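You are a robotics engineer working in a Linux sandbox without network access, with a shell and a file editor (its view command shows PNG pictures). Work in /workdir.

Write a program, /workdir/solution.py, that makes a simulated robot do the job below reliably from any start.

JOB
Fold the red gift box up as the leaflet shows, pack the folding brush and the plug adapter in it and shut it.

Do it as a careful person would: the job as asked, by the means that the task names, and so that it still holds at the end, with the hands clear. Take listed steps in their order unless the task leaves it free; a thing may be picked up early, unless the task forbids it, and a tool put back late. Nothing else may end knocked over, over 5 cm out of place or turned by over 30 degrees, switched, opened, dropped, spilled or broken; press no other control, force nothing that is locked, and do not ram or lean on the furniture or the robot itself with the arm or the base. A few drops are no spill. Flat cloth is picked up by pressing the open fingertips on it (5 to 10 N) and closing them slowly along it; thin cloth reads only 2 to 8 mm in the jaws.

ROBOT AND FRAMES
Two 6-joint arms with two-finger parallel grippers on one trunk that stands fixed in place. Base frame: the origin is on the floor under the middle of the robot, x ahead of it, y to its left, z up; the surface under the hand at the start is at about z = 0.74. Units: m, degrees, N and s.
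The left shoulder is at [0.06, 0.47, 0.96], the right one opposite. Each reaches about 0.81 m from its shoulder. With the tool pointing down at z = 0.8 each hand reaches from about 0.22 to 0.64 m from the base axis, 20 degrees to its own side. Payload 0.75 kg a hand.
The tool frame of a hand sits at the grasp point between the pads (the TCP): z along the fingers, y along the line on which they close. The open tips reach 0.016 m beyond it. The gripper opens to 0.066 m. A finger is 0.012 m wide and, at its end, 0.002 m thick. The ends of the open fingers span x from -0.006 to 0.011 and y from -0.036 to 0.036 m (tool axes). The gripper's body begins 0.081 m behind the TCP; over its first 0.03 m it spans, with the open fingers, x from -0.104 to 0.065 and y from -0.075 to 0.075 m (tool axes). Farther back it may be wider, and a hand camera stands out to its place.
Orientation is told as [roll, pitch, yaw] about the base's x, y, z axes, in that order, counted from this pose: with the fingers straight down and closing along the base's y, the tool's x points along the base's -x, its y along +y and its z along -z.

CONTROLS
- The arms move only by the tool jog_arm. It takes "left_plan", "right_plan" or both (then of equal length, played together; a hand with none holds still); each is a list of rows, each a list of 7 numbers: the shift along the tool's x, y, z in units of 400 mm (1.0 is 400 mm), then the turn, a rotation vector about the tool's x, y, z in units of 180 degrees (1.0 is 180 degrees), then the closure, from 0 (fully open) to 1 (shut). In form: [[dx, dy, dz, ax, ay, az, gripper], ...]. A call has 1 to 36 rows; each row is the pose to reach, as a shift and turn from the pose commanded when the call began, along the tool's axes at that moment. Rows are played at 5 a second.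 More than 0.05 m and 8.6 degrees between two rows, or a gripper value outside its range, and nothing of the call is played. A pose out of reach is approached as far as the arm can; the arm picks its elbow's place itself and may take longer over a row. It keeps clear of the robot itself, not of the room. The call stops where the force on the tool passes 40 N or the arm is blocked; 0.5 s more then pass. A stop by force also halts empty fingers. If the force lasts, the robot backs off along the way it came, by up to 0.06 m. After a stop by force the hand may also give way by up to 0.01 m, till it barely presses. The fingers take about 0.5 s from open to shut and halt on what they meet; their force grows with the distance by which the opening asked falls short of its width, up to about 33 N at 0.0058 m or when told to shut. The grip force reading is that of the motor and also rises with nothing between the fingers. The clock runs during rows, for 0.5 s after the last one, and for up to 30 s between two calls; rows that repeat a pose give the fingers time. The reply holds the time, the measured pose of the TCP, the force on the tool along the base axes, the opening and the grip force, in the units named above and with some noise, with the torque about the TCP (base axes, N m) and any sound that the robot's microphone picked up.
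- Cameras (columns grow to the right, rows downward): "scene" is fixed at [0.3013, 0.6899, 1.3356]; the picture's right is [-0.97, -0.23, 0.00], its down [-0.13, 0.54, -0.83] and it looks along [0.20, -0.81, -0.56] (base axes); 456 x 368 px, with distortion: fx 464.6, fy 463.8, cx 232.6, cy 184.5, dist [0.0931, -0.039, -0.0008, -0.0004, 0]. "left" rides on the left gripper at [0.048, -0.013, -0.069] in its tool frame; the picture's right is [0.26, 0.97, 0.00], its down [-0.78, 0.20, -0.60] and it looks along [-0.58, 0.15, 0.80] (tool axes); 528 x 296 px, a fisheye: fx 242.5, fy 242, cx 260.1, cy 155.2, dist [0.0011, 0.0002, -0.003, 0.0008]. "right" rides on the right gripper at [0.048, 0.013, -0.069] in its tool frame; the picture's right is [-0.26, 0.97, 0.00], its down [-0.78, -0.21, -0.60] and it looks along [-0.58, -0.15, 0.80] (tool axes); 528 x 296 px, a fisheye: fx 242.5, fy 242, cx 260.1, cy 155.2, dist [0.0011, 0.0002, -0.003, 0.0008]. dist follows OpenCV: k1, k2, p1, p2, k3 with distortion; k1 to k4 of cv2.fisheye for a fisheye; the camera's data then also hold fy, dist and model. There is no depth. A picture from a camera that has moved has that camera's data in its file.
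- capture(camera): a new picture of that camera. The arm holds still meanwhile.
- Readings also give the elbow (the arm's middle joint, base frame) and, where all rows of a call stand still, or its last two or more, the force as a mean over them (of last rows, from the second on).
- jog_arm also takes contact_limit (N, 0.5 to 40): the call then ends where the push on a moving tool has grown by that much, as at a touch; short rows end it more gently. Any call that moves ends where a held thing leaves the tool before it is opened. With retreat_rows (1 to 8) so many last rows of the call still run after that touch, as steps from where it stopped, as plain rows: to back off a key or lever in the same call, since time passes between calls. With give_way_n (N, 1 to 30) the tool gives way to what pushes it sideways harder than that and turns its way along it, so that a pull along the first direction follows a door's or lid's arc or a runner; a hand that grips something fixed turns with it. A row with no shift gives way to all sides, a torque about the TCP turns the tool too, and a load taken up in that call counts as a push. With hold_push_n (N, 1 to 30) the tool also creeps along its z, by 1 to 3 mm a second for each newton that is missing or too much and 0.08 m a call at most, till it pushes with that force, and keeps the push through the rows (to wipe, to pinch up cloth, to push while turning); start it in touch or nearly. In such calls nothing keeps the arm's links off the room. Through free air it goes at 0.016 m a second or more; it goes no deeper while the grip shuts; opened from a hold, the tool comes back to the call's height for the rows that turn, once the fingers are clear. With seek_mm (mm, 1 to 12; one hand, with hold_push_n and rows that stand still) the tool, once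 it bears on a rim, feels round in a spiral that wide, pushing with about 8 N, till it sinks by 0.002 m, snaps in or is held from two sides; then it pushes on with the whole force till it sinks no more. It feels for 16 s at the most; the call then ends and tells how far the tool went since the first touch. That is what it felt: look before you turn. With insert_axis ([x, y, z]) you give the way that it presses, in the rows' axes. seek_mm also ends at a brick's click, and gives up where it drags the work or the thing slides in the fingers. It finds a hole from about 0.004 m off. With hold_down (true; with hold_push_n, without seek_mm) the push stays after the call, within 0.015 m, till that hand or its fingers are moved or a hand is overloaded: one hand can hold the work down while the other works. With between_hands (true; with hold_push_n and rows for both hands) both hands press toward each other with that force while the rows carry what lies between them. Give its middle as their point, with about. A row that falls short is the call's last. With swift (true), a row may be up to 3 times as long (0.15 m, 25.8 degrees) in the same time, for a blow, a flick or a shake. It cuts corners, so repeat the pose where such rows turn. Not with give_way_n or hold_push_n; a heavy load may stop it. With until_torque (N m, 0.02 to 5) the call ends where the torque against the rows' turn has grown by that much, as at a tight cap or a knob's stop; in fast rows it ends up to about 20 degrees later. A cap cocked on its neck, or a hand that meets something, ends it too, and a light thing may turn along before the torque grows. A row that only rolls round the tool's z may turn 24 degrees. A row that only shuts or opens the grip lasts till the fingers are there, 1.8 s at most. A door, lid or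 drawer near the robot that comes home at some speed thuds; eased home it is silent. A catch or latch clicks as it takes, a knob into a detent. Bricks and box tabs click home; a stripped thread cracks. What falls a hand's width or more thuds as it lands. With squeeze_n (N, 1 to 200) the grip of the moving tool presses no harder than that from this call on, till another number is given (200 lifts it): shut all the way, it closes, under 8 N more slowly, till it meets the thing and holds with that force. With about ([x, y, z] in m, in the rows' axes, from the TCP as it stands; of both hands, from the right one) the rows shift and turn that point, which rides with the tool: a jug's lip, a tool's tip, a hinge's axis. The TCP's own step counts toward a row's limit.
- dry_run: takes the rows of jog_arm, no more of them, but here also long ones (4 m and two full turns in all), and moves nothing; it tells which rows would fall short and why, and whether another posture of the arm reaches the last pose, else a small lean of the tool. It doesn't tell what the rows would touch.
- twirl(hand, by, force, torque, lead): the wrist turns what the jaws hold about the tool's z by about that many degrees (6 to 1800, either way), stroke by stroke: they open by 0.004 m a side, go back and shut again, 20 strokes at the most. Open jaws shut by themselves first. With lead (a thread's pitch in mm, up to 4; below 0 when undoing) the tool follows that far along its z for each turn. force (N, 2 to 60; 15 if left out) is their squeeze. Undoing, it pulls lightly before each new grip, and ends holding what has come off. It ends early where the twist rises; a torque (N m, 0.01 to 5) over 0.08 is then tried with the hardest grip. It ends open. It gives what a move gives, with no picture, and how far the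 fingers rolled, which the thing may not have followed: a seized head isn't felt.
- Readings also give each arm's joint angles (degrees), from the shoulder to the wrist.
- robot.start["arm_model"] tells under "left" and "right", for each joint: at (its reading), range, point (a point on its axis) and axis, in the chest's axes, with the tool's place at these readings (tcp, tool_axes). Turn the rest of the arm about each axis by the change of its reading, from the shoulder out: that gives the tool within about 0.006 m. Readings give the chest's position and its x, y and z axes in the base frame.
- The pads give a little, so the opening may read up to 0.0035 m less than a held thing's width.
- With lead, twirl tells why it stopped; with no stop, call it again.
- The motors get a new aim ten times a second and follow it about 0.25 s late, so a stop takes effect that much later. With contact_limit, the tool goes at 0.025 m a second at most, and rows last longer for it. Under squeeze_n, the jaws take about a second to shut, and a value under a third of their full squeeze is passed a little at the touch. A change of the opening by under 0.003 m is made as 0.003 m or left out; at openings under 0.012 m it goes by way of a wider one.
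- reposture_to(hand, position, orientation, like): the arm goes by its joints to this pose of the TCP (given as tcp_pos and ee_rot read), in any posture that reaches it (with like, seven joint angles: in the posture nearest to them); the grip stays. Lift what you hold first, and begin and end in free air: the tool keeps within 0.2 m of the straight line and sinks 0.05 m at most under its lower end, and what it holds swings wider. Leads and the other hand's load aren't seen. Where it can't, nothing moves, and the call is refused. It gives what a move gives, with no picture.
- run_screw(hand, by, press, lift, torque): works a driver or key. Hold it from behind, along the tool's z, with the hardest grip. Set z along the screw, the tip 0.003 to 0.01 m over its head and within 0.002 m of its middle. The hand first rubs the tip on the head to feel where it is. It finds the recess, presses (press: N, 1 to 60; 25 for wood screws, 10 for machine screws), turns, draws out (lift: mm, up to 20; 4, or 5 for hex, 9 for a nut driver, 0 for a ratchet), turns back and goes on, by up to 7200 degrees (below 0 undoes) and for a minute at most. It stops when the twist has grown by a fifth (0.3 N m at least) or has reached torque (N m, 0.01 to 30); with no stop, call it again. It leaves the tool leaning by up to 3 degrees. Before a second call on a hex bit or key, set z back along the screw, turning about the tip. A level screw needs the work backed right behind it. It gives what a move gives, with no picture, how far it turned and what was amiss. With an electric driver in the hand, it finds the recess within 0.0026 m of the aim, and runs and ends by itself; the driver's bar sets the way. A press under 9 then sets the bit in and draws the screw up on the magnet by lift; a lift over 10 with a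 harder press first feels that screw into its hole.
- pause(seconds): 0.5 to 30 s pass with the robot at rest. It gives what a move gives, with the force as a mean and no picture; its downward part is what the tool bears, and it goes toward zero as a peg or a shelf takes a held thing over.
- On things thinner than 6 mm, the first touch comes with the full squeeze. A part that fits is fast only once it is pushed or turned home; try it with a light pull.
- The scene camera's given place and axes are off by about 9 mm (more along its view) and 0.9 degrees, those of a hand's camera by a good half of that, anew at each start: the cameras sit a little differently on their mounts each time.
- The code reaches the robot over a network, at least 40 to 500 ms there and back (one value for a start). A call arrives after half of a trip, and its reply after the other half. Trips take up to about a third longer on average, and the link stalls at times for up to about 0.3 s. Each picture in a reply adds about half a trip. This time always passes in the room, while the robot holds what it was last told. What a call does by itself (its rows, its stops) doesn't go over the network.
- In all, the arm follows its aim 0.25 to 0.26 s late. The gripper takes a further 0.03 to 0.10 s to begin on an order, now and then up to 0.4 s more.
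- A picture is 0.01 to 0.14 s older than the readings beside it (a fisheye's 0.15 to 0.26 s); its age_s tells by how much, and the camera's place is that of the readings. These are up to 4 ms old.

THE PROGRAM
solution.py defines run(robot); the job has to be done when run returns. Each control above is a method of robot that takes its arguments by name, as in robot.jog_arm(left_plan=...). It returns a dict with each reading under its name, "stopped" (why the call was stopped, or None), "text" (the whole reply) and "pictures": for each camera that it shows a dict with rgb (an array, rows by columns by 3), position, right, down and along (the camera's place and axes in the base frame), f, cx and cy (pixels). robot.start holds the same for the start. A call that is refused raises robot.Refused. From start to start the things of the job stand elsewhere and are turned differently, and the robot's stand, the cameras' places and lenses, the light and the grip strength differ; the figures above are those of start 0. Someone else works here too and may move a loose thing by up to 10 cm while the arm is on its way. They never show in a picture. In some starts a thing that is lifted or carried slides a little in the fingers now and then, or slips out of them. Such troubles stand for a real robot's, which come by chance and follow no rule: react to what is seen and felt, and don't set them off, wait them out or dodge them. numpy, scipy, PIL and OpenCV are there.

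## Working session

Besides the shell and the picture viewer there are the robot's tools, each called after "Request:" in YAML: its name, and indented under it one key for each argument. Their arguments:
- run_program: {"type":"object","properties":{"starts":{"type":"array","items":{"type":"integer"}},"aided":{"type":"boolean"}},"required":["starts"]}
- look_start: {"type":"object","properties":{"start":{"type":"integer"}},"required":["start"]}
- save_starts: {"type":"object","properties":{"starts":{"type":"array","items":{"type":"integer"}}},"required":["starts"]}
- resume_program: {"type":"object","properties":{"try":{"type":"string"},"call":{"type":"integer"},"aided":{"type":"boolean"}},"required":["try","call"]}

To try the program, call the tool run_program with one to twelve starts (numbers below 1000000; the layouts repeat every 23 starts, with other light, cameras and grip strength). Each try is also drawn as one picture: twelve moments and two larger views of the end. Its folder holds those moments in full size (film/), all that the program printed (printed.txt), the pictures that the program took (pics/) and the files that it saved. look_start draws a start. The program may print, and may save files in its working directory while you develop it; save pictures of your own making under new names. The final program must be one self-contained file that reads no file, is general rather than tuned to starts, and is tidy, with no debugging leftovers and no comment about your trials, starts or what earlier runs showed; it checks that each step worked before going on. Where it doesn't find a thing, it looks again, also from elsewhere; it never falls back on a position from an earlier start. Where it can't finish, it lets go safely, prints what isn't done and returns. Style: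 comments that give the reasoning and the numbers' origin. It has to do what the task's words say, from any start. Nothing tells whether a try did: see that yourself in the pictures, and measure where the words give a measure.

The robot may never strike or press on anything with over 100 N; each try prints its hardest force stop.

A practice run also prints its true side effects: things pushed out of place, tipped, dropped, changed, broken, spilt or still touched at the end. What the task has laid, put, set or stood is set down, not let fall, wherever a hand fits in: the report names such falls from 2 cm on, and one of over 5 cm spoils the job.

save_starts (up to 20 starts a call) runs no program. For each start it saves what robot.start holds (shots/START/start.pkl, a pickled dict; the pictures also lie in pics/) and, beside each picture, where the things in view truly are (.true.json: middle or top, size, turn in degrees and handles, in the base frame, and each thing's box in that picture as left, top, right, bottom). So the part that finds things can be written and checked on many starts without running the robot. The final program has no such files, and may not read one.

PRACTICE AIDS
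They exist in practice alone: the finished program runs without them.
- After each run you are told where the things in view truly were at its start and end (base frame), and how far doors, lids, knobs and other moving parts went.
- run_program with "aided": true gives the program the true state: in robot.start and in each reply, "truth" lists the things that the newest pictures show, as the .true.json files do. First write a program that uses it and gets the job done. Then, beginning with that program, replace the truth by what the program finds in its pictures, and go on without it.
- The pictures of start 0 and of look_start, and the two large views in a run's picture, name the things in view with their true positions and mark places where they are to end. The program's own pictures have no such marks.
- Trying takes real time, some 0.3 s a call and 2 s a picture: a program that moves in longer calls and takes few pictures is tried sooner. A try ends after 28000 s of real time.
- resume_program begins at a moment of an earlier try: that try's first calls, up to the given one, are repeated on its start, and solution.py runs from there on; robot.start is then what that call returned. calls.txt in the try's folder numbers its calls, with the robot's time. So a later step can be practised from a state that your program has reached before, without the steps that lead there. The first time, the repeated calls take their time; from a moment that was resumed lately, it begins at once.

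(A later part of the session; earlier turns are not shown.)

```bash
cd /workdir; cat src/arm.py
```

```text
# -------------------------------------------------------------------- arms

class Trouble(Exception):
    """A step did not go as planned."""


DOWN = turn(1, 180)
LINKS = 0.3059, 0.3, 0.2          # upper arm, forearm, wrist to TCP (arm_model)
KINK = np.radians(11.31)          # the upper arm's bend: its angle less the shoulder's reading
LIMITS = np.radians([[-175, -92.7, -9.3, -175, -105, -175], [175, 81.3, 166.7, 175, 126, 175]])
STIFFNESS = np.degrees([0.9, 4.6, 4.0, 0.6, 0.65, 0.18])  # N m / rad, from pressing on the table
JOINTS = [0, 1, 3, 4, 5, 6]       # of the seven readings; the third never moves


class Arm:
    """Kinematics and servo model of one arm.

    `err` holds what the readings don't know: the base's turn and shift (6), the joints'
    zero errors (6) and the camera's mount (6). Poses that include it are called true.
    """

    def __init__(self, hand, start):
        self.hand = hand
        self.mirror = np.array([-1, 1, 1, -1, 1, -1]) if hand == "left" else np.ones(6)
        self.kink = np.array([0, KINK, -KINK, 0, 0, 0])
        self.shoulder = np.add(start["arm_model"][hand]["point"][1], start["chest position"])
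        self.err = np.zeros(18)
        self.update(start)
        self.mount = inv(self.read) @ camera_pose(start["pictures"][hand])
        self.command = self.read      # the pose last commanded
        self.aim = self.q             # the joints that command is to give
        self.sense = np.zeros(6)      # the way each joint last moved
        self.closure = 0.0
        self.load = None              # the held item's middle in the tool frame, and its half sizes (mm)
        self.busy = False             # at work, and not to be sent out of the way

    def update(self, reply):
        R = Rotation.from_euler("xyz", reply[self.hand + "_ee_rot"], degrees=True).as_matrix()
        self.read = pose(R, reply[self.hand + "_tcp_pos"]) @ DOWN
        q = np.radians(reply[self.hand + "_joint angles"])[JOINTS] * self.mirror + self.kink
        self.q = self.refine(q, self.read)
        self.gap = 1000 * reply[self.hand + "_finger_gap"]
        self.force = np.array(reply.get(self.hand + "_mean force", reply[self.hand + "_force"]))

    def chain(self, q, err):
        """Frames after each joint, and the tool's."""
        q = np.asarray(q) + err[6:12]
        T, frames = pose(p=self.shoulder) @ twist(err), []
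        for i, (axis, length) in enumerate(zip((2, 1, 1, 2, 1, 2), (0, 0, LINKS[0], LINKS[1], 0, 0))):
            T = T @ pose(p=length * Z) @ about(axis, q[..., i])
            frames.append(T)
        return frames + [T @ pose(p=LINKS[2] * Z)]

    def fk(self, q, err=None):
        return self.chain(q, self.err if err is None else err)[-1]

    def nominal(self, q):
        return self.fk(q, np.zeros(18))

    def axes(self, q):
        """Origins and axes of the joints, and the tool's pose."""
        frames = self.chain(q, np.zeros(18))
        axes = [T[:3, k] for T, k in zip(frames, (2, 1, 1, 2, 1, 2))]
        return np.array(frames)[:6, :3, 3], np.array(axes), frames[-1]

    def refine(self, q, read):
        """The joint readings are rounded to 0.1 degrees; the pose reading is finer."""
        at, axes, T = self.axes(q)
        J = np.vstack([np.cross(axes, T[:3, 3] - at).T, 0.1 * axes.T])
        e = np.r_[read[:3, 3] - T[:3, 3], 0.1 * rotvec(read[:3, :3] @ T[:3, :3].T)]
        return q + np.linalg.solve(J.T @ J + 1e-4 * np.eye(6), J.T @ e)

    def ik(self, T):
        """Joints for true poses, elbow up and wrist not flipped; NaN where out of reach."""
        T = inv(pose(p=self.shoulder) @ twist(self.err)) @ T
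        x, y, z = np.moveaxis(T[..., :3, 3] - LINKS[2] * T[..., :3, 2], -1, 0)
        a, b = LINKS[:2]
        cos = (x * x + y * y + z * z - a * a - b * b) / (2 * a * b)
        bend = np.arccos(np.where(np.abs(cos) < 1, cos, np.nan))
        waist = np.arctan2(y, x)
        lift = np.arctan2(np.hypot(x, y), z) - np.arctan2(b * np.sin(bend), a + b * np.cos(bend))
        M = about(1, -lift - bend) @ about(2, -waist) @ T
        wrist = [np.arctan2(M[..., 1, 2], M[..., 0, 2]), np.arccos(np.clip(M[..., 2, 2], -1, 1)),
                 np.arctan2(M[..., 2, 1], -M[..., 2, 0])]
        return np.stack([waist, lift, bend] + wrist, -1) - self.err[6:12]

    def slack(self, q):
        """Degrees left along a joint path (last but one axis) to a limit or a singular posture."""
        room = np.degrees(np.minimum(q - LIMITS[0], LIMITS[1] - q))
        room[..., 1] *= 2         # a degree at the shoulder is worth more than one at the wrist
        room[..., 2] = np.minimum(room[..., 2], np.degrees(q[..., 2]) - 15)
        room[..., 4] = np.minimum(room[..., 4], np.degrees(q[..., 4]) - 8)
        jump = np.abs(np.diff(q, axis=-2)).max((-1, -2), initial=0) > 2.2
        return np.where(jump, -99, np.nan_to_num(room, nan=-99).min((-1, -2)))

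    @property
    def now(self):
        return self.fk(self.q)

    @property
    def goal(self):
        return self.fk(self.aim)

    @property
    def empty(self):
        return self.gap < 66 * (1 - self.closure) + 1.5

    def heading(self, points):
        """The direction (degrees) from the shoulder to points."""
        x, y, _ = np.moveaxis(points - self.shoulder, -1, 0)
        return np.degrees(np.arctan2(y, x))

    def camera(self, q, err=None):
        err = self.err if err is None else err
        return self.fk(q, err) @ self.mount @ twist(err[12:])

    def parts(self, q, gap):
        """Points that span the hand's parts, the forearm and the upper arm."""
        frames = self.chain(q, self.err)
        return [apply(frames[-1], p) for p in hand_parts(gap)] + [apply(frames[i], LINK_POINTS) for i in (2, 1)]

    def off_stand(self, q, gap):
        """Distance (mm) of the hand from the limit at the robot's stand, which goes by the readings."""
        hand = apply(self.nominal(q), hand_points(gap))
        return 1000 * np.maximum(hand[..., 0] - STAND[0], hand[..., 2] - STAND[1]).min(-1)

    def clearance(self, q, gap, points):
        """Least distance (mm) of hand, load and forearm from the points and the stand, for each posture."""
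        frames = self.chain(q, self.err)
        p = apply(inv(frames[2]), points)
        p[..., 2] -= np.clip(p[..., 2], 0, LINKS[1])
        forearm = 1000 * np.linalg.norm(p, axis=-1).min(-1, initial=1) - 45
        # The stand's limit has its own margin, so it weighs less than real things.
        stand = self.off_stand(q, gap)
        stand = np.where(stand > 0, 10 + 3 * stand, stand)
        distances = [hand_distance(frames[-1], gap, points), forearm, stand]
        if self.load:
            outside = 1000 * np.abs(apply(inv(frames[-1] @ self.load[0]), points)) - self.load[1]
            distances.append(block(*np.moveaxis(outside, -1, 0)).min(-1))
        return np.min(distances, 0)

    def play_of(self, q):
        """How far each joint sags under the links' weight, and the friction band by which it trails.

        Masses and bands were fitted to free moves.
        """
        at, axes, T = self.axes(q)
        weight = np.zeros(6)
        for mass, centre, n in ((0.8, (at[1] + at[2]) / 2, 2), (0.75, (at[2] + at[4]) / 2, 4),
                                (0.75, apply(T, mm(-15, 0, -120)), 6), (0.1, apply(T, mm(0, 0, -148)), 5)):
            weight[:n] += np.sum(axes[:n] * np.cross(centre - at[:n], -9.81 * mass * Z), 1)
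        return (np.radians([0, 0.158, 0.18, 0.65, 0.45, 0]) * weight,
                np.radians([0.26, 0.13 + 0.08 * abs(weight[1]), 0.45, 0.12, 0.09, 0.22]))

    def lead(self, q, push):
        """The command that brings the soft joints to q and has them push with that force (N)."""
        at, axes, T = self.axes(q)
        sag, band = self.play_of(q)
        self.sense = np.clip(self.sense + (q - self.aim) / np.radians(0.08), -1, 1)
        self.aim = q
        return q - sag + self.sense * band + np.cross(axes, T[:3, 3] - at) @ push / STIFFNESS

    def note_stop(self):
        """A stop makes the measured pose the command; by the time of the reading, the arm has sagged from it."""
        sag, band = self.play_of(self.q)
        self.command = self.nominal(self.q - sag + np.clip(sag, -band, band))


def closure_for(gap):
    return float(np.clip(1 - gap / 66, 0, 1))


class Body:
    """Plays paths of true poses on the robot and takes pictures."""

    def __init__(self, robot):
        self.robot = robot
        self.arms = [Arm(hand, robot.start) for hand in ("left", "right")]
        self.reply = robot.start
        self.clicks = 0           # how many have been heard

    def call(self, control, **arguments):
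        try:
            reply = getattr(self.robot, control)(**arguments)
        except self.robot.Refused as refusal:
            raise Trouble(f"{control} was refused: {refusal}")
        self.clicks += "".join(re.findall("heard:.*", reply["text"])).count("click")
        if "left_tcp_pos" in reply:
            self.reply = reply
            for arm in self.arms:
                arm.update(reply)
        return reply

    def sync(self, arm, q):
        """Go to joints q close by. Rows are relative to the last command; this makes it known exactly."""
        q = arm.lead(q, np.zeros(3))
        T = arm.nominal(q)
        like = np.zeros(7)
        like[JOINTS] = np.degrees((q - arm.kink) * arm.mirror)
        angles = Rotation.from_matrix((T @ DOWN)[:3, :3]).as_euler("xyz", degrees=True)
        self.call("reposture_to", hand=arm.hand, position=T[:3, 3].tolist(), orientation=angles.tolist(),
                  like=like.tolist())
        arm.command = T

    def play(self, arm, joints, gap=None, push=0.0, hold=0, **options):
        self.together([(arm, joints, gap, push)], hold, **options)

    def together(self, tracks, hold=0, **options):
        """Play equally long tracks (arm, joints, gaps in mm, push in N: downward or a vector)."""
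        arms, paths = [track[0] for track in tracks], []
        for arm, joints, gap, push in tracks:
            gaps = np.broadcast_to(66 * (1 - arm.closure) if gap is None else gap, len(joints))
            push = -push * Z if np.isscalar(push) else push
            paths.append([(arm.nominal(arm.lead(q, push)), closure_for(g)) for q, g in zip(joints, gaps)])
        rows, last = [], [arm.command for arm in arms]
        for goals in zip(*paths):
            n = max(len(polyline([A, B], 0.048, 8.3)) - 1 for A, (B, _) in zip(last, goals))
            rows += [[(between(A, B, k / n), c) for A, (B, c) in zip(last, goals)] for k in range(1, n + 1)]
            last = [B for B, _ in goals]
        rows += rows[-1:] * hold
        while rows:
            plans = {arm.hand + "_plan": [] for arm in arms}
            for row in rows[:36]:
                for arm, (T, closure) in zip(arms, row):
                    D = inv(arm.command) @ T
                    plans[arm.hand + "_plan"].append([*D[:3, 3] / 0.4, *rotvec(D[:3, :3]) / np.pi, closure])
            stopped = self.call("jog_arm", **{k: np.array(v).tolist() for k, v in plans.items()}, **options)["stopped"]
            for arm, (T, closure) in zip(arms, row):
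                arm.command, arm.closure = T, closure
                if stopped:
                    arm.note_stop()
            # Card that snaps over between the fingers ends a call as a lost load would; then the rest follows.
            snapped = re.search(r"row (\d+).*left the tool", stopped or "")
            if stopped and (not snapped or any(arm.load for arm in arms)):
                for arm in arms:
                    arm.aim = arm.q
                raise Trouble(f"the arm was stopped: {stopped}")
            rows = rows[min(int(snapped[1]), len(rows) - 1) if snapped else 36:]

    def go(self, arm, *poses, step=0.015, degrees=5, **how):
        """Follow straight pieces through true poses."""
        joints = arm.ik(polyline([arm.goal, *poses], step, degrees))
        if arm.slack(joints) < -4:
            raise Trouble(f"the {arm.hand} arm cannot follow its path")
        self.play(arm, joints[1:], **how)

    def swing(self, arm, *postures, **how):
        """Go through postures along straight lines in joint space."""
        corners = [arm.aim, *postures]
        dense = np.vstack([np.linspace(a, b, int(np.abs(b - a).max() / 0.015) + 2) for a, b in zip(corners, postures)])
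        poses, keep = arm.fk(dense), [0]
        for i in range(1, len(dense)):
            d, a = apart(poses[keep[-1]], poses[i])
            if d > 0.03 or a > 6.5:
                keep.append(i)
        self.play(arm, np.vstack([dense[keep[1:]], postures[-1]]), **how)

    def picture(self, arm=None):
        name = arm.hand if arm else "scene"
        pic = dict(self.call("capture", camera=name)["pictures"][name], arm=arm)
        if arm:
            pic.update(q=arm.refine(arm.q, camera_pose(pic) @ inv(arm.mount)), gap=arm.gap)
        return pic
```

```bash
cd /workdir; cat src/station.py
```

```text
# ------------------------------------------------ where and how to do a step
# The arms reach only parts of the blank, so each step offers its ways as paths in the box's
# frame, and the box is moved when none of them can be followed where it lies.

# `shared` picks the poses during which the other hand holds the box; `rising` names the panels
# that leave the table; `suits` may rule out arms and places.
Way = namedtuple("Way", "choice poses gap shared rising suits", defaults=[slice(None), (), lambda arm, frame: True])
Plan = namedtuple("Plan", "merit arm way hold")
ENOUGH, PLENTY = 6, 20            # degrees or mm to spare along a way


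def straddle(hinge, roll, gap, spin, out=0, along=0, up=0):
    """One fingertip at a crease and the other `gap` farther out, rolled up about the first."""
    return (hinge @ move(out, along, up) @ turn(1, -roll) @ turn(2, -90 * spin) @ DOWN
            @ move(0, spin * gap / 2, 0) @ FINGERTIP)


def pressing(place, heading, tilt, spin, gap):
    """The fingertips down on a place (mm), the hand leaning back from `heading`."""
    T = move(*place) @ turn(2, heading) @ turn(1, -tilt) @ DOWN @ turn(2, spin) @ FINGERTIP
    return move(0, 0, place[2] - 1000 * apply(T, np.vstack(hand_parts(gap)[:2]))[:, 2].min()) @ T


def raised(box):
    """Points on the card that stands off the table."""
    points = box.points()
    return points[points[:, 2] > 0.008]


def off_stand(frames, points):
    """Distance (mm) of card from the robot's stand, which overhangs the table: only flat card fits under it."""
    return 1000 * (apply(frames, points)[..., 0].min(-1, initial=1) - STAND[0])


def holds(boxes, places, gap, tilts=(12, 22, 32)):
    """Ways to press the blank down at one of the places, clear of its walls in each of these states."""
    walls, ways = np.vstack([raised(box) for box in boxes]), []
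    for place, heading, tilt, spin in product(places, range(0, 360, 15), tilts, (0, 180)):
        T = pressing((*place, CARD), heading, tilt, spin, gap)
        poses = np.array([T @ move(0, 0, -30), T])
        if hand_distance(poses, gap, walls).min() > 4:
            ways.append(Way(None, poses, gap))
    return ways


def wall_grips(box):
    """Ways to pinch a standing wall from above: over it, around it and shut on it."""
    ways = []
    for name, spin in product(SIDES + ["front"] * int(box.locked), (1, -1)):
        thick, lean = 10 if name == "front" else CARD, 57 * np.cos(np.radians(box[name]))
        inside, gap = min(lean, 0) + CARD / 2 - thick - 8, abs(lean) + thick + 16
        poses = np.array([straddle(box.hinge(name), 0, gap, spin, inside, up=up) for up in (70, 12)]
                         + [straddle(box.hinge(name), 0, thick, spin, CARD / 2 - thick, up=12)])
        if box[name] > 55 and hand_distance(poses, gap, box.points(family("lid"))).min() > 10:
            ways.append(Way(name, poses, gap))
    return ways


def partners(way, offers):
    """The other hand's offers that keep clear of a way: the ways, their poses and their distances."""
    if offers is None:
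        return None
    poses = np.array([offer.poses for offer in offers])
    hand = apply(way.poses[way.shared], hand_points(way.gap)).reshape(-1, 3)
    room = np.array([hand_distance(offer.poses[-1], offer.gap, hand) for offer in offers])
    keep = np.flatnonzero(room > 5)
    return [offers[k] for k in keep], poses[keep], room[keep]


def detour(start, places, room, nearest, goals, free):
    """The stops on a way over a grid of places (x, y, yaw) to one of the goals, by Dijkstra's search; or None."""
    steps = np.array(list(product((-1, 0, 1), repeat=3)))
    queue, reached = [(0, k, []) for k in sorted(nearest)], set()
    while queue:
        cost, k, route = heappop(queue)
        if k in reached or not free(places[route[-1]] if route else start, places[k]):
            continue
        reached.add(k)
        route = route + [k]
        if k in goals:
            stops, route = [start], places[route]
            while len(route):     # each stop takes a new grip, so corners are cut where they can be
                last = next(n for n in reversed(range(len(route))) if free(stops[-1], route[n]))
                stops, route = stops + [route[last]], route[last + 1:]
            return stops[1:]
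        around = np.ravel_multi_index((np.unravel_index(k, room.shape) + steps).T, room.shape, ("clip", "clip", "wrap"))
        for n, length, spare in zip(around, np.linalg.norm(steps, axis=1), room.flat[around]):
            if spare > 0 and n not in reached:
                heappush(queue, (cost + length * (1 + 10 / spare), n, route))


class Worker(Bench):
    """Chooses among ways, moves the box to suit them, and has the moves that all steps share."""

    holder = None                 # the arm that last held the box down
    failures = 0                  # how often the present step has been tried in vain
    berth = 4                     # mm by which the card is to pass other things

    def ease(self, arm, T, gap, scenery):
        """What the arm has to spare along true poses: to its limits, the stand, the table's edge and things."""
        q = arm.ik(T)
        slack = arm.slack(q)
        if slack < 0:
            return slack
        return min(slack, arm.off_stand(q, gap).min() + 5, 1000 * (T[:, 1, 3].min() - self.edge) - 15,
                   hand_distance(T, gap, scenery).min() - 4)

    def plan(self, frame, options, scenery):
        """The best arm, way and hold with the box at `frame`, or None."""
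        best = Plan(0, None, None, None)
        for arm, (way, offers) in product(self.arms, options):
            ease = min(self.ease(arm, frame @ way.poses, way.gap, scenery), PLENTY)
            if ease < ENOUGH or off_stand(frame, self.box.points(way.rising)) < 0 or not way.suits(arm, frame):
                continue
            if offers is None:
                best = max(best, Plan(ease + PLENTY, arm, way, None), key=lambda plan: plan.merit)
                continue
            other, (hold_ways, poses, room) = self.other(arm), offers
            joints, room = other.ik(frame @ poses), np.minimum(room, PLENTY)
            slack = np.minimum(other.slack(joints), ease)
            bounds = (slack + room) * (slack >= ENOUGH)
            for k in np.argsort(-bounds)[:8]:
                if bounds[k] > best.merit:
                    hold = hold_ways[k]
                    both = min(ease, self.ease(other, frame @ hold.poses, hold.gap, scenery))
                    links = np.vstack(other.parts(joints[k, -1], hold.gap)[-2:])
                    free = np.all(arm.clearance(arm.ik(frame @ way.poses[way.shared]), way.gap, links) > 10)
                    if free and both >= ENOUGH and both + room[k] > best.merit:
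                        best = Plan(both + room[k], arm, way, hold)
        return best if best.arm else None

    def better_place(self, options, scenery):
        """The places by which to slide the box, weighing the way against what is then to spare; or None."""
        box, distance = self.box, distance_map(scenery)
        card = box.points()
        low = card[card[:, 2] < 0.07]
        walls = card[(card[:, 2] > 0.008) & (card[:, 2] < STAND[1] - TABLE)]

        def margins(frames):
            points = apply(frames, low)
            # Flat panels may jut 25 mm over the table's edge, and reach 65 mm under the stand.
            # The leaflets lean along the far side, from x = 0.66 m on at the nearest.
            return np.stack([distance[cells_of(points)].min(-1) - self.berth,
                             1000 * (points[..., 1].min(-1) - self.edge) + 25, 660 - 1000 * points[..., 0].max(-1),
                             off_stand(frames, low) + 65, off_stand(frames, walls)], -1)

        def free(start, end):
            return np.all(margins(polyline([start, end], 0.005, 1)) > now - 1)

        # A flat blank can be dragged but not turned: the fingertips have too little leverage on it.
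        axes = range(250, 460, 15), range(-290, 200, 20), range(-180, 180, 10) if wall_grips(box) else [box["yaw"]]
        x, y, yaw = np.array(list(product(*axes))).T
        cost = np.hypot(x - box["x"], y - box["y"]) / 25 + np.abs(wrap(yaw - box["yaw"])) / (10 if box.locked else 4)
        places, now = box.but(x=x, y=y, yaw=yaw).pose, np.minimum(margins(box.pose), 0)
        room, best, blocked = np.zeros(len(places)), (-np.inf, None), set()
        for batch in np.array_split(np.argsort(cost), 60):
            if 2 * PLENTY - cost[batch[0]] < best[0]:
                break
            room[batch] = margins(places[batch]).min(-1)
            batch = batch[room[batch] > 0]
            slack = np.max([arm.slack(arm.ik(places[batch, None] @ way.poses))
                            * (off_stand(places[batch], box.points(way.rising)[::2]) > 6)
                            for arm, (way, _) in product(self.arms, options)], 0)
            for k, spare, price in zip(batch, slack, cost[batch] + np.maximum(15 - room[batch], 0) / 3):
                if spare >= ENOUGH + 2 and min(spare, PLENTY) + PLENTY - price > best[0]:
                    plan = self.plan(places[k], options, scenery)
                    if plan and plan.merit - price > best[0] and free(box.pose, places[k]):
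                        best = plan.merit - price, [places[k]]
                    elif plan:
                        blocked.add(k)
        if best[1] is None and blocked:
            nearest = [k for k in np.argsort(cost) if room[k] > 0][:30]
            return detour(box.pose, places, room.reshape([len(axis) for axis in axes]), nearest, blocked, free)
        return best[1]

    def shift_box(self, goal, scenery):
        """Slide the box toward a pose, as far as one grip goes: by a wall or, while flat, by pressing on it."""
        path, best = polyline([self.box.pose, goal], 0.012, 3), ((1, 0),)
        flat_places = [(0, 0)] if self.box["back"] else [(0, 0), (0, 185)]
        for grips in (wall_grips(self.box), holds([self.box], flat_places, 66, (12,))):
            for arm, grip in product(self.arms, grips):
                if self.ease(arm, path[0] @ grip.poses, grip.gap, scenery) > 2:
                    eases = np.array([self.ease(arm, F @ grip.poses, grip.gap, scenery) for F in path] + [0])
                    count = np.argmax(eases <= 2)
                    best = max(best, ((count, eases[:count].min()), arm, grip), key=lambda entry: entry[0])
            if best[0][0] > 1:
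                break
        else:
            raise Trouble("the box cannot be taken hold of to move it")
        (count, _), arm, grip = best
        self.clear_for(arm, path[:count] @ grip.poses[-1], grip.gap)
        self.approach(arm, grip.poses[0], grip.gap)
        self.work(arm, grip.poses[1])
        F = path[count - 1]
        if grip.choice:
            if self.grip(arm, self.box.pose @ grip.poses[2], 15) < 1.2:
                raise Trouble("the wall was missed")
            try:
                self.go(arm, *path[1:count] @ grip.poses[2], hold=2)
            finally:
                if apart(arm.now, F @ grip.poses[2])[0] > 0.006:
                    self.berth += 8       # it has run into something that the survey made too small
                self.box = self.box.at(arm.now @ inv(grip.poses[2]))
        else:
            # Fingertips slip on card unless they press hard, and then they lag: so they also push ahead.
            self.go(arm, arm.goal, push=8, hold=1)
            ahead = (F @ grip.poses[1] - arm.goal)[:3, 3]
            self.go(arm, *path[1:count] @ grip.poses[1], push=3.5 * unit(ahead) - 8 * Z, degrees=3, hold=2)
            self.box = self.box.at(F)
        self.release(arm, grip.gap, self.box.pose @ grip.poses[1])
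        self.leave(arm, self.box.pose @ grip.poses[0])
        self.look()

    def station(self, ways, offers=None):
        """Choose an arm and one of the ways, and for the other arm one of the offers; move the box if need be."""
        if self.failures > 1:     # the way that seems best has not worked, so others get their turn
            ways = [ways[k] for k in np.random.default_rng(self.failures).permutation(len(ways))[::2]]
        options = [(way, partners(way, offers)) for way in ways]
        options = [(way, offers) for way, offers in options if offers is None or offers[0]]
        for _ in range(7):
            scenery = self.scenery()
            plan = self.plan(self.box.pose, options, scenery)
            if plan:
                self.clear_for(plan.arm, self.box.pose @ plan.way.poses, plan.way.gap)
                return plan.arm, plan.way.choice, plan.hold
            places = self.better_place(options, scenery)
            stops = len(places) if places else np.inf
            # Sliding an item aside is safer than threading the box past it by several stops.
            if stops > 2 and make_room(self, options, stops):
                continue
            if not places:
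                break
            self.shift_box(places[0], scenery)
        raise Trouble("the box cannot be got to where the next step is within reach")

    # ---- shared moves

    def clear_for(self, arm, poses, gap):
        """Send the other hand away if it is near this arm's path."""
        other, swept = self.other(arm), np.vstack([part for q in arm.ik(poses) for part in arm.parts(q, gap)])
        if not other.busy and hand_distance(other.goal, other.gap, swept) < 40:
            self.park(other)

    def work(self, arm, *poses, **how):
        """Follow poses in the box's frame."""
        self.go(arm, *self.box.pose @ np.array(poses), **how)

    def approach(self, arm, T, gap):
        """Come to a pose in the box's frame and, unless the other hand has the box, make sure it is there."""
        self.reach(arm, self.box.pose @ T, gap)
        arm.busy = True
        if not self.other(arm).busy:
            self.glance(arm)

    def hold(self, arm, way, force):
        self.holder = arm
        self.approach(arm, way.poses[0], way.gap)
        self.work(arm, way.poses[1], step=0.008)
        self.go(arm, arm.goal, push=force, hold=1)

    def grip(self, arm, T, squeeze, push=0.0, least=4):
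        """Shut the fingers with that force (N) till they go no farther or are within `least`. Gives the opening."""
        for _ in range(6):
            before = arm.gap
            self.go(arm, T, gap=0, push=push, hold=4, squeeze_n=squeeze)
            if abs(arm.gap - before) < 1.5 or arm.gap < least:
                break
        return arm.gap

    def release(self, arm, gap, T=None):
        if abs(arm.gap - gap) > 3:
            self.go(arm, arm.goal if T is None else T, gap=gap, hold=5, squeeze_n=200)

    def leave(self, arm, T=None):
        """Draw the hand off, by default along its fingers."""
        self.go(arm, arm.goal @ move(0, 0, -40) if T is None else T)
        arm.busy = False

    def anchor(self, arm, T):
        """The hand has drawn the blank along, and stands at that pose in its frame."""
        shift = 1000 * (arm.now - self.box.pose @ T)[:, 3]
        self.box = self.box.but(x=self.box["x"] + shift[0], y=self.box["y"] + shift[1])

    def back_off(self):
        """After trouble: let go of the card and get the hands off it."""
        for arm in sorted(self.arms, key=lambda arm: arm is self.holder):
            moves = [lambda: self.release(arm, min(arm.gap + 16, 66)), lambda: self.leave(arm),
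                     lambda: self.go(arm, move(0, 0, 40) @ arm.goal)]
            for step in moves * arm.busy:
                try:
                    step()
                except Trouble:
                    pass
            arm.busy = False

    def persist(self, step, names, done):
        """Repeat a step, which sees to one of the names, until a look shows all of them done."""
        self.failures = tries = 0
        while todo := [name for name in names if not done(name)]:
            tries += 1
            if self.failures > 8 or tries > 16:
                raise Trouble(f"it did not work with: {', '.join(todo)}".replace("_", " "))
            try:
                step(self, todo)
            except Trouble as trouble:
                print(f"Starting the step over: {trouble}.")
                self.back_off()
            self.look()
            self.failures += not any(map(done, todo))
```

```bash
cd /workdir; cat mk.sh exp.py; ls; cat dev*.py | head -150
```

```text
cd /workdir; FILES=""; for f in geo shape arm box vision calibrate room items bench station fold pack shut main; do [ -f src/$f.py ] && FILES="$FILES src/$f.py"; done
cat $FILES > full.py
cat full.py devrun.py "$@" > devlib.py
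python3 -c "import ast;ast.parse(open('devlib.py').read())"
cat > solution.py <<'F'
import sys,shutil
sys.path.insert(0,'/workdir'); sys.dont_write_bytecode=True
shutil.copy('/workdir/devlib.py','devlib_used.py')
import devlib
def run(robot): devlib.run(robot)
F
def body(b,resumed):
    chain(b,resumed,12)
cal1.pkl
cal5.pkl
cal6.pkl
d.txt
dev.py
devlib.py
devrun.py
draw.py
e.py
ed.py
ex_sv.py
exp.py
exp2.py
exp3.py
exp4.py
exp_chain.py
exp_drop.py
exp_r.py
exp_wings.py
explib.py
f1.txt
f2.txt
fake.py
final_v1.py
final_v2.py
fk.sh
full.py
lg.sh
lib.py
m1.txt
m2.txt
m3.txt
m4.txt
m5.txt
mc.py
mc2.py
mc3.py
mk.sh
mont.png
mont.py
old
old2
pics
resume.pkl
rs.py
runs
seq.png
seq.py
seq2.py
seq_a.png
seq_b.png
shots
sm.sh
solution.py
src
src_v1
st.sh
start0
surveys.pkl
t.py
t1.py
t10.py
t2.py
t3.py
t4.py
t5.py
t6.py
t7.py
t8.py
t9.py
t_g.py
t_g2.py
t_ortho.py
tk.py
v
import sys,json,pickle,glob; sys.path.insert(0,'src')
from geo import *
from PIL import Image
def load_pic(f):
    p=json.load(open(f.replace('.png','.json'))); p['rgb']=np.array(Image.open(f).convert('RGB')); return p
def start(s): return pickle.load(open(f'shots/{s}/start.pkl','rb'))
def truth(s):
    T={}
    for c in ['scene','left','right']:
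        for t in json.load(open(f'shots/{s}/pics/000_{c}.true.json'))['things']: T.setdefault(t['name'],t)
    return T
def box_true(T):
    b=T['red gift box']; a=np.radians(b['yaw']); c=np.array(b['centre']); c[2]=0.74
    if 'red gift box lid flap' in T:
        v=np.array(T['red gift box lid flap']['pivot'])-b['centre']; a=np.arctan2(-v[0],v[1])
    return pose(rotation([0,0,a]),c)
def ortho(p,T,F,xr,yr,res,z=0):
    # picture resampled on plane z of frame F; rows = -x, cols = -y
    xs=np.arange(xr[1],xr[0],-res); ys=np.arange(yr[1],yr[0],-res)
    U,V=np.meshgrid(xs,ys,indexing='ij'); P=np.stack([U,V,np.full_like(U,z)],-1)
    uv=project(p,apply(inv(T)@F,P)).astype(np.float32)
    return cv2.remap(p['rgb'],uv[...,0],uv[...,1],cv2.INTER_CUBIC)
"""Fold the red gift box as its leaflet shows, pack the folding brush and the plug adapter, and shut it.

The flat blank first serves as a target to calibrate both arms and their cameras. From then on a
model of the box is fitted to the hands' pictures after every step: it tells where the box is
and how each crease stands, and so whether the step worked or has to be repeated.
"""
import re
from collections import namedtuple
from heapq import heappop, heappush
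from itertools import islice, product

import cv2
import numpy as np
from scipy.optimize import least_squares
from scipy.spatial.transform import Rotation

# ---------------------------------------------------------------- geometry
# Poses are 4x4 matrices in metres; most helpers also take stacks of them.

X, Y, Z = np.eye(3)
TABLE = 0.74


def mm(*values):
    return np.array(values, float) / 1000


def unit(v):
    return np.asarray(v, float) / np.linalg.norm(v, axis=-1, keepdims=True)


def pose(R=np.eye(3), p=(0, 0, 0)):
    R, p = np.asarray(R, float), np.asarray(p, float)
    T = np.zeros(np.broadcast_shapes(R.shape[:-2], p.shape[:-1]) + (4, 4))
    T[..., :3, :3], T[..., :3, 3], T[..., 3, 3] = R, p, 1
    return T


def rotation(v):
    return cv2.Rodrigues(np.asarray(v, float))[0]


def rotvec(R):
    return Rotation.from_matrix(R).as_rotvec()


def about(axis, radians):
    """Turn about coordinate axis 0, 1 or 2."""
    c, s = np.cos(radians), np.sin(radians)
    i, j = (axis + 1) % 3, (axis + 2) % 3
    T = np.zeros(np.shape(c) + (4, 4))
    T[..., axis, axis] = T[..., 3, 3] = 1
    T[..., i, i], T[..., j, j], T[..., j, i], T[..., i, j] = c, c, s, -s
    return T


def turn(axis, degrees):
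    return about(axis, np.radians(degrees))


def move(*millimetres):
    return pose(p=np.stack(np.broadcast_arrays(*millimetres), -1) / 1000)


def twist(v):
    return pose(rotation(v[:3]), v[3:6])


def inv(T):
    Rt = np.swapaxes(T[..., :3, :3], -1, -2)
    return pose(Rt, -(Rt @ T[..., :3, 3:])[..., 0])


def apply(T, points):
    points = np.asarray(points, float)
    moved = points @ np.swapaxes(T[..., :3, :3], -1, -2)
    return moved + (T[..., None, :3, 3] if points.ndim > 1 else T[..., :3, 3])


def between(A, B, t):
    R = A[:3, :3] @ rotation(t * rotvec(A[:3, :3].T @ B[:3, :3]))
    return pose(R, A[:3, 3] + t * (B[:3, 3] - A[:3, 3]))


def apart(A, B):
    """Distance (m) and angle (degrees) between two poses."""
    cos = (np.sum(A[:3, :3] * B[:3, :3]) - 1) / 2
    return np.linalg.norm(B[:3, 3] - A[:3, 3]), np.degrees(np.arccos(np.clip(cos, -1, 1)))


def polyline(poses, step, degrees):
    """The poses, with straight pieces filled in between them."""
    out = [poses[0]]
    for A, B in zip(poses, poses[1:]):
        d, a = apart(A, B)
        n = int(max(1, np.ceil(d / step), np.ceil(a / degrees)))
        out += [between(A, B, k / n) for k in range(1, n + 1)]
    return np.array(out)


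def wrap(degrees):
    return (degrees + 180) % 360 - 180


def camera_pose(pic):
    u, _, vt = np.linalg.svd(np.array([pic["right"], pic["down"], pic["along"]], float).T)
    return pose(u @ vt, pic["position"])


def project(pic, points):
    """Pixels of points given in the camera's frame."""
    k = pic["dist"]
    x, y, z = np.moveaxis(np.asarray(points, float), -1, 0)
    if pic["model"] == "fisheye":
        r = np.hypot(x, y) + 1e-12
        t = np.minimum(np.arctan2(r, z), 1.7)
        d = t * np.polyval([k[3], k[2], k[1], k[0], 1], t * t) / r
        u, v = x * d, y * d
    else:
        x, y = x / np.maximum(z, 1e-3), y / np.maximum(z, 1e-3)
        r2 = np.minimum(x * x + y * y, 1.5)
        d = np.polyval([k[4], k[1], k[0], 1], r2)
        u = x * d + 2 * k[2] * x * y + k[3] * (r2 + 2 * x * x)
        v = y * d + k[2] * (r2 + 2 * y * y) + 2 * k[3] * x * y
    return np.stack([pic["f"] * u + pic["cx"], pic["fy"] * v + pic["cy"]], -1)


def sample(image, uv):
```

```bash
cd /workdir; cat devrun.py; cat seq.py; cat rs.py; ls runs | tail -30; ls runs/117_start9263 runs/117_start9263/pics | tail -60; tail -20 runs/117_start9263/printed.txt
```

```text
# ======================= dev wrapper
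import pickle,os,sys,traceback,time
np.set_printoptions(linewidth=200,suppress=True,precision=1)
NAMES={'lid':'lid','lid flap':'flap','back wall':'back','left lid wing':'left_wing','right lid wing':'right_wing','left front ear':'left_front_ear','right front ear':'right_front_ear','left back ear':'left_back_ear','right back ear':'right_back_ear','left side':'left_side','right side':'right_side','front wall':'front','wall top':'rim','inner wall':'inner'}
SHORT={n:(''.join(w[0] for w in n.split('_')).upper() if '_' in n else n) for n in PANELS}
PIV={'lid':(0,123.8),'flap':(0,246.6),'back':(0,66.5),'left_wing':(-87,185.5),'right_wing':(87,185.5),'left_front_ear':(-120.7,-63.2),'right_front_ear':(120.7,-63.2),'left_back_ear':(-120.7,63.2),'right_back_ear':(120.7,63.2),'left_side':(-91.5,0),'right_side':(91.5,0),'front':(0,-66.5),'rim':(0,-123.5),'inner':(0,-130.5)}
def truth_box(things,old=None,guess=None):
    T={t['name'].replace('red gift box ',''):t for t in things}
    B=Box(old or {}); parts={NAMES[k]:t for k,t in T.items() if k in NAMES}
    for n,t in parts.items(): B[n]=t['now']
    t=T.get('red gift box')
    if t: B.update(x=t['centre'][0]*1000,y=t['centre'][1]*1000,yaw=t['yaw'])
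    if 'inside' in T: B['yaw']=T['inside']['yaw']
    ref=guess or old
    if ref and abs(wrap(B['yaw']-ref['yaw']))>135: B['yaw']=wrap(B['yaw']+180)
    def known(n): return n=='base' or (n in parts and known(PANELS[n][0]))
    use=[n for n in parts if known(PANELS[n][0])]
    if use:
        x0=np.array([B['x'],B['y'],B['yaw']],float)
        def res(x):
            b=B.but(x=x[0],y=x[1],yaw=x[2]); fr=b.frames(); F=b.pose
            return np.r_[np.concatenate([(apply(F@fr[n],mm(*PIV[n],1.5))-parts[n]['pivot'])[:2]*1000 for n in use]),(x-x0)*([1,1,1] if t else [.001,.001,.01])]
        x=least_squares(res,x0,max_nfev=5).x; B.update(x=x[0],y=x[1],yaw=x[2])
    B.seen=set(parts); B.lift=(t['centre'][2]-.7415,t.get('tilt')) if t else None
    return B
def brief(B,skip=True):
    return '(%.0f %.0f %.1f) '%(B['x'],B['y'],B['yaw'])+' '.join('%s%s%.0f'%(SHORT[n],'=' if n in getattr(B,'seen',PANELS) else '~',B[n]) for n in PANELS if n!='base' and abs(B[n])>1.5 and not(skip and n in SIDES+EARS+['front'] and abs(B[n]-88)<4.6) and not(skip and n in('rim','inner') and abs(B['inner']-99)<5 and abs(B['rim']-82)<5))+(' UP%.0f,%s'%(B.lift[0]*1000,B.lift[1]) if getattr(B,'lift',None) and (B.lift[0]>.0015 or (B.lift[1] or 0)>1) else '')
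class DevBench(Worker):
    def __init__(s,robot):
        s.calls=0; s.log=[]; s.seen=robot.start.get('truth',[]); s._tb=None; s._old=None; s.npic=0; s.wall=0
        super().__init__(robot)
    def call(s,control,**k):
        t=time.time(); r=super().call(control,**k); s.calls+=1; s.wall+=time.time()-t
        if 'truth' in r: s.seen=r['truth']; s._old=s._tb or s._old; s._tb=None
        for l in r['text'].split('\n'):
            if any(w in l for w in('heard','stopped','short')) and 'truth' not in l: print('   ',s.calls,'NOTE',l[:200])
        return r
    def view(s,arm=None):
        v=super().view(arm); s.npic+=1
        s.log.append(dict(call=s.calls,pic={k:(x.hand if k=='arm' and x else x) for k,x in v.pic.items()},camera=v.camera,open=np.packbits(v.open>0),truth=s.seen,box=s.box and dict(s.box),err=[a.err for a in s.arms]))
        return v
    @property
    def true(s):
        if s._tb is None: s._tb=truth_box(s.seen,s._old,s.box)
        return s._tb
    def tell(s,a,tag=''):
        if not s.seen: print(s.calls,tag,a.hand[0],'gap %.1f'%a.gap); return
        F=inv(s.box.pose); T=F@a.now; D=F@a.goal
        P=apply(inv(s.true.pose)@a.now,np.array([[3,k*a.gap/2,16] for k in(1,-1)])/1000)*1000
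        f=lambda v,n=0:','.join('%.*f'%(n,x) for x in v)
        print(s.calls,tag,a.hand[0],'off',f((T[:3,3]-D[:3,3])*1000),'tips',f(P[0],1),f(P[1],1),'F',f(F[:3,:3]@a.force),'gap %.1f'%a.gap,brief(s.true))
    def mark(s,name):
        rb,lg=s.robot,s.log; s.robot=None; s.log=[]
        pickle.dump(s,open('ck_%s_%d.pkl'%(name,s.calls),'wb')); s.robot,s.log=rb,lg; print('MARK',name,s.calls,'pics',s.npic,'wall %.0f cpu %.0f sim %.0f'%(s.wall,time.process_time(),s.reply['time_s']))
    def diff(s):
        if not s.seen: return brief(s.box)
        B,T=s.box,s.true
        return brief(B)+' | err %.0f %.0f %.1f '%(B['x']-T['x'],B['y']-T['y'],wrap(B['yaw']-T['yaw']))+' '.join('%s%+.0f'%(SHORT[n],B[n]-T[n]) for n in T.seen if abs(B[n]-T[n])>(3.5 if n not in ('rim','inner') else 8))+(' UP%.0f,%s'%(T.lift[0]*1000,T.lift[1]) if T.lift and (T.lift[0]>.0015 or (T.lift[1] or 0)>1) else '')
    verbose=False
    def together(s,tracks,hold=0,**o):
        try: super().together(tracks,hold,**o)
        finally:
            if s.verbose:
                for t in tracks:
                    if t[0].busy: s.tell(t[0],'    ')
    def look(s):
        MM.clear()
        try: super().look()
        finally: print(s.calls,'look',' '.join(MM),s.diff())
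    def glance(s,arm,*a,**k):
        MM.clear(); B=s.box
        try: super().glance(arm,*a,**k)
        finally: print(s.calls,' glance',arm.hand[0],' '.join(MM),'%.1f %.1f %.1f'%tuple(s.box[k]-B[k] for k in('x','y','yaw')),s.diff().split('|')[-1] if s.loose else '')
    def station(s,*a):
        r=super().station(*a); print(s.calls,'station',r[0].hand[0].upper(),r[1] if len(str(r[1]))<40 else ''); return r
    def shift_box(s,goal,sc):
        super().shift_box(goal,sc); print(s.calls,' shifted',s.diff())
    def grip(s,arm,*a,**k):
        g=super().grip(arm,*a,**k); s.tell(arm,'  grip'); return g
    def anchor(s,*a):
        B=s.box; super().anchor(*a); print(s.calls,'  anchor %.1f %.1f'%(s.box['x']-B['x'],s.box['y']-B['y']),s.diff().split('|')[-1])
MM=[]; _mm=mismatch
def mismatch(*a):
    r=_mm(*a); MM.append('%.3f'%r); return r
_fi=find_item
def find_item(*a):
    r=_fi(*a); print('   find',a[0].name[:4],'%.2f'%r[1],r[0][:2,3]*1000); return r
def chain(b,resumed,upto=99):
    if not resumed: b.survey(b.calibrate()); print(b.diff(),'edge %.3f'%b.edge); b.stage=0; b.mark('s0')
    for k,(what,step,names,done) in enumerate(stages(b)):
        if b.stage<=k<upto:
            print('==',k,what); b.persist(step,names,done); b.stage=k+1; b.mark('s%d'%(k+1))
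def run(robot):
    sys.stdout=open('dev.txt','w',buffering=1)
    if robot.start['time_s']>0.5: b=pickle.load(open('/workdir/resume.pkl','rb')); b.robot=robot; b.loose=dict(b.loose); b.boxed=getattr(b,"boxed",None) or dict(getattr(b,"packed",{})); b.fallen=getattr(b,"fallen",set()); b.laid=getattr(b,"laid",set(b.boxed))
    else: b=DevBench(robot)
    try: body(b,robot.start['time_s']>0.5)
    except Exception: traceback.print_exc(file=sys.stdout)
    finally: pickle.dump(b.log,open('log.pkl','wb'))
import sys,glob,numpy as np,cv2,os
d,a,b=sys.argv[1],int(sys.argv[2]),int(sys.argv[3])
P=sorted([p for p in glob.glob('runs/'+d+'/pics/*.png') if a<=int(os.path.basename(p).split('_')[0])<=b],key=lambda p:int(os.path.basename(p).split('_')[0]))
T=[]
for p in P[:24]:
    im=cv2.resize(cv2.imread(p),(320,180)); cv2.putText(im,os.path.basename(p)[:-4],(3,14),0,.45,(0,255,255),1); T.append(im)
while len(T)%4: T.append(T[0]*0)
cv2.imwrite('seq.png',np.vstack([np.hstack(T[i:i+4]) for i in range(0,len(T),4)])); print(len(P))
# real survey -> fake bench
from draw import *
import types
def real(run,ck='s0'):
    import devlib
    r=pickle.load(open(glob.glob(f'runs/{run}/ck_{ck}_*.pkl')[0],'rb')); b=FakeBench(int(run.split('start')[1])%23)
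    b.box=Box(r.box); b.standing=r.standing; b.items=dict(r.items); b.edge=r.edge; b.boxed=dict(getattr(r,"boxed",{})); b.clicks=r.clicks; b.overview(); return b
113_start119
113_start120
113_start121
113_start122
114_start230000
114_start23004
114_start2308
114_start460001
114_start46005
114_start4609
114_start690002
114_start69006
114_start6910
114_start920003
114_start92007
114_start9211
115_start2308
116_start2308
117_start10047
117_start10439
117_start10831
117_start11223
117_start6908
117_start7303
117_start7695
117_start8087
117_start8479
117_start8871
117_start9263
117_start9655
762_right.json
762_right.png
768_left.json
768_left.png
769_right.json
769_right.png
772_right.json
772_right.png
782_left.json
782_left.png
783_right.json
783_right.png
787_left.json
787_left.png
806_right.json
806_right.png
817_left.json
817_left.png
818_right.json
818_right.png
822_left.json
822_left.png
834_left.json
834_left.png
835_right.json
835_right.png
839_left.json
839_left.png
858_right.json
858_right.png
878_left.json
878_left.png
879_right.json
879_right.png
883_left.json
883_left.png
902_right.json
902_right.png
922_left.json
922_left.png
923_right.json
923_right.png
926_left.json
926_left.png
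936_left.json
936_left.png
937_right.json
937_right.png
941_left.json
941_left.png
960_right.json
960_right.png
971_left.json
971_left.png
972_right.json
972_right.png
976_left.json
976_left.png
995_right.json
995_right.png
Starting the step over: the left arm cannot follow its path.
Starting the step over: the box is not where it was.
Starting the step over: the box is not where it was.
Starting the step over: the box is not where it was.
Starting the step over: the box is not where it was.
Starting the step over: the box cannot be got to where the next step is within reach.
Starting the step over: the box cannot be got to where the next step is within reach.
Starting the step over: the box cannot be got to where the next step is within reach.
Starting the step over: the box cannot be got to where the next step is within reach.
Giving up: it did not work with: flap, lid, right wing, left wing. Not done: tuck the wings and the flap in; press the lid flush.
```

```bash
cd /workdir; python seq.py 117_start9263 830 1100; cp seq.png seq_a.png; python seq.py 117_start9655 825 900; cp seq.png seq_b.png; sed -n '778,850p' runs/117_start9263/calls.txt | cut -c1-150 | awk 'NR<50'; cat runs/117_start9655/printed.txt; tail -32 runs/117_start9655/calls.txt | cut -c1-150
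```

```text
37
7
778 1405.2 s jog_arm
779 1406.0 s reposture_to
780 1407.8 s jog_arm
781 1407.9 s capture
782 1410.7 s jog_arm
783 1411.5 s reposture_to
784 1413.1 s jog_arm
785 1415.3 s jog_arm
786 1417.5 s jog_arm
787 1419.8 s jog_arm
788 1422.2 s jog_arm
789 1424.4 s jog_arm
790 1426.6 s jog_arm
791 1428.8 s jog_arm
792 1431.0 s jog_arm
793 1433.2 s jog_arm
794 1434.3 s jog_arm
795 1435.9 s jog_arm
796 1440.1 s jog_arm
797 1440.9 s reposture_to
798 1442.5 s jog_arm
799 1442.6 s capture
800 1445.2 s jog_arm
801 1446.3 s jog_arm
802 1449.5 s jog_arm
803 1450.4 s reposture_to
804 1452.4 s jog_arm
805 1454.2 s jog_arm
806 1456.0 s jog_arm
807 1457.8 s jog_arm
808 1459.6 s jog_arm
809 1461.4 s jog_arm
810 1462.8 s jog_arm
811 1465.3 s jog_arm
812 1466.6 s jog_arm
813 1469.0 s jog_arm
814 1470.4 s jog_arm
815 1472.3 s jog_arm
816 1473.1 s reposture_to
817 1477.8 s jog_arm
818 1478.6 s reposture_to
819 1478.7 s capture
820 1478.8 s capture
821 1484.2 s jog_arm
822 1485.0 s reposture_to
823 1487.2 s jog_arm
824 1487.3 s capture
825 1489.9 s jog_arm
826 1490.7 s reposture_to
Starting the step over: the left arm has no free way.
Giving up: the left arm has no free way. Not done: tuck the wings and the flap in; press the lid flush.
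782 1622.3 s reposture_to
783 1622.6 s capture
784 1623.1 s capture
785 1625.7 s jog_arm
786 1626.7 s reposture_to
787 1629.0 s jog_arm
788 1629.3 s capture
789 1632.3 s jog_arm
790 1633.4 s reposture_to
791 1635.7 s jog_arm
792 1638.1 s jog_arm
793 1640.5 s jog_arm
794 1643.0 s jog_arm
795 1645.9 s jog_arm
796 1648.3 s jog_arm
797 1650.8 s jog_arm
798 1653.2 s jog_arm
799 1655.6 s jog_arm
800 1658.0 s jog_arm
801 1659.3 s jog_arm
802 1661.1 s jog_arm
803 1665.6 s jog_arm
804 1666.6 s reposture_to
805 1668.4 s jog_arm
806 1668.7 s capture
807 1671.7 s jog_arm
808 1673.4 s jog_arm
809 1675.5 s jog_arm
810 1677.0 s jog_arm
811 1678.5 s jog_arm
812 1682.1 s jog_arm
813 1683.2 s reposture_to
```

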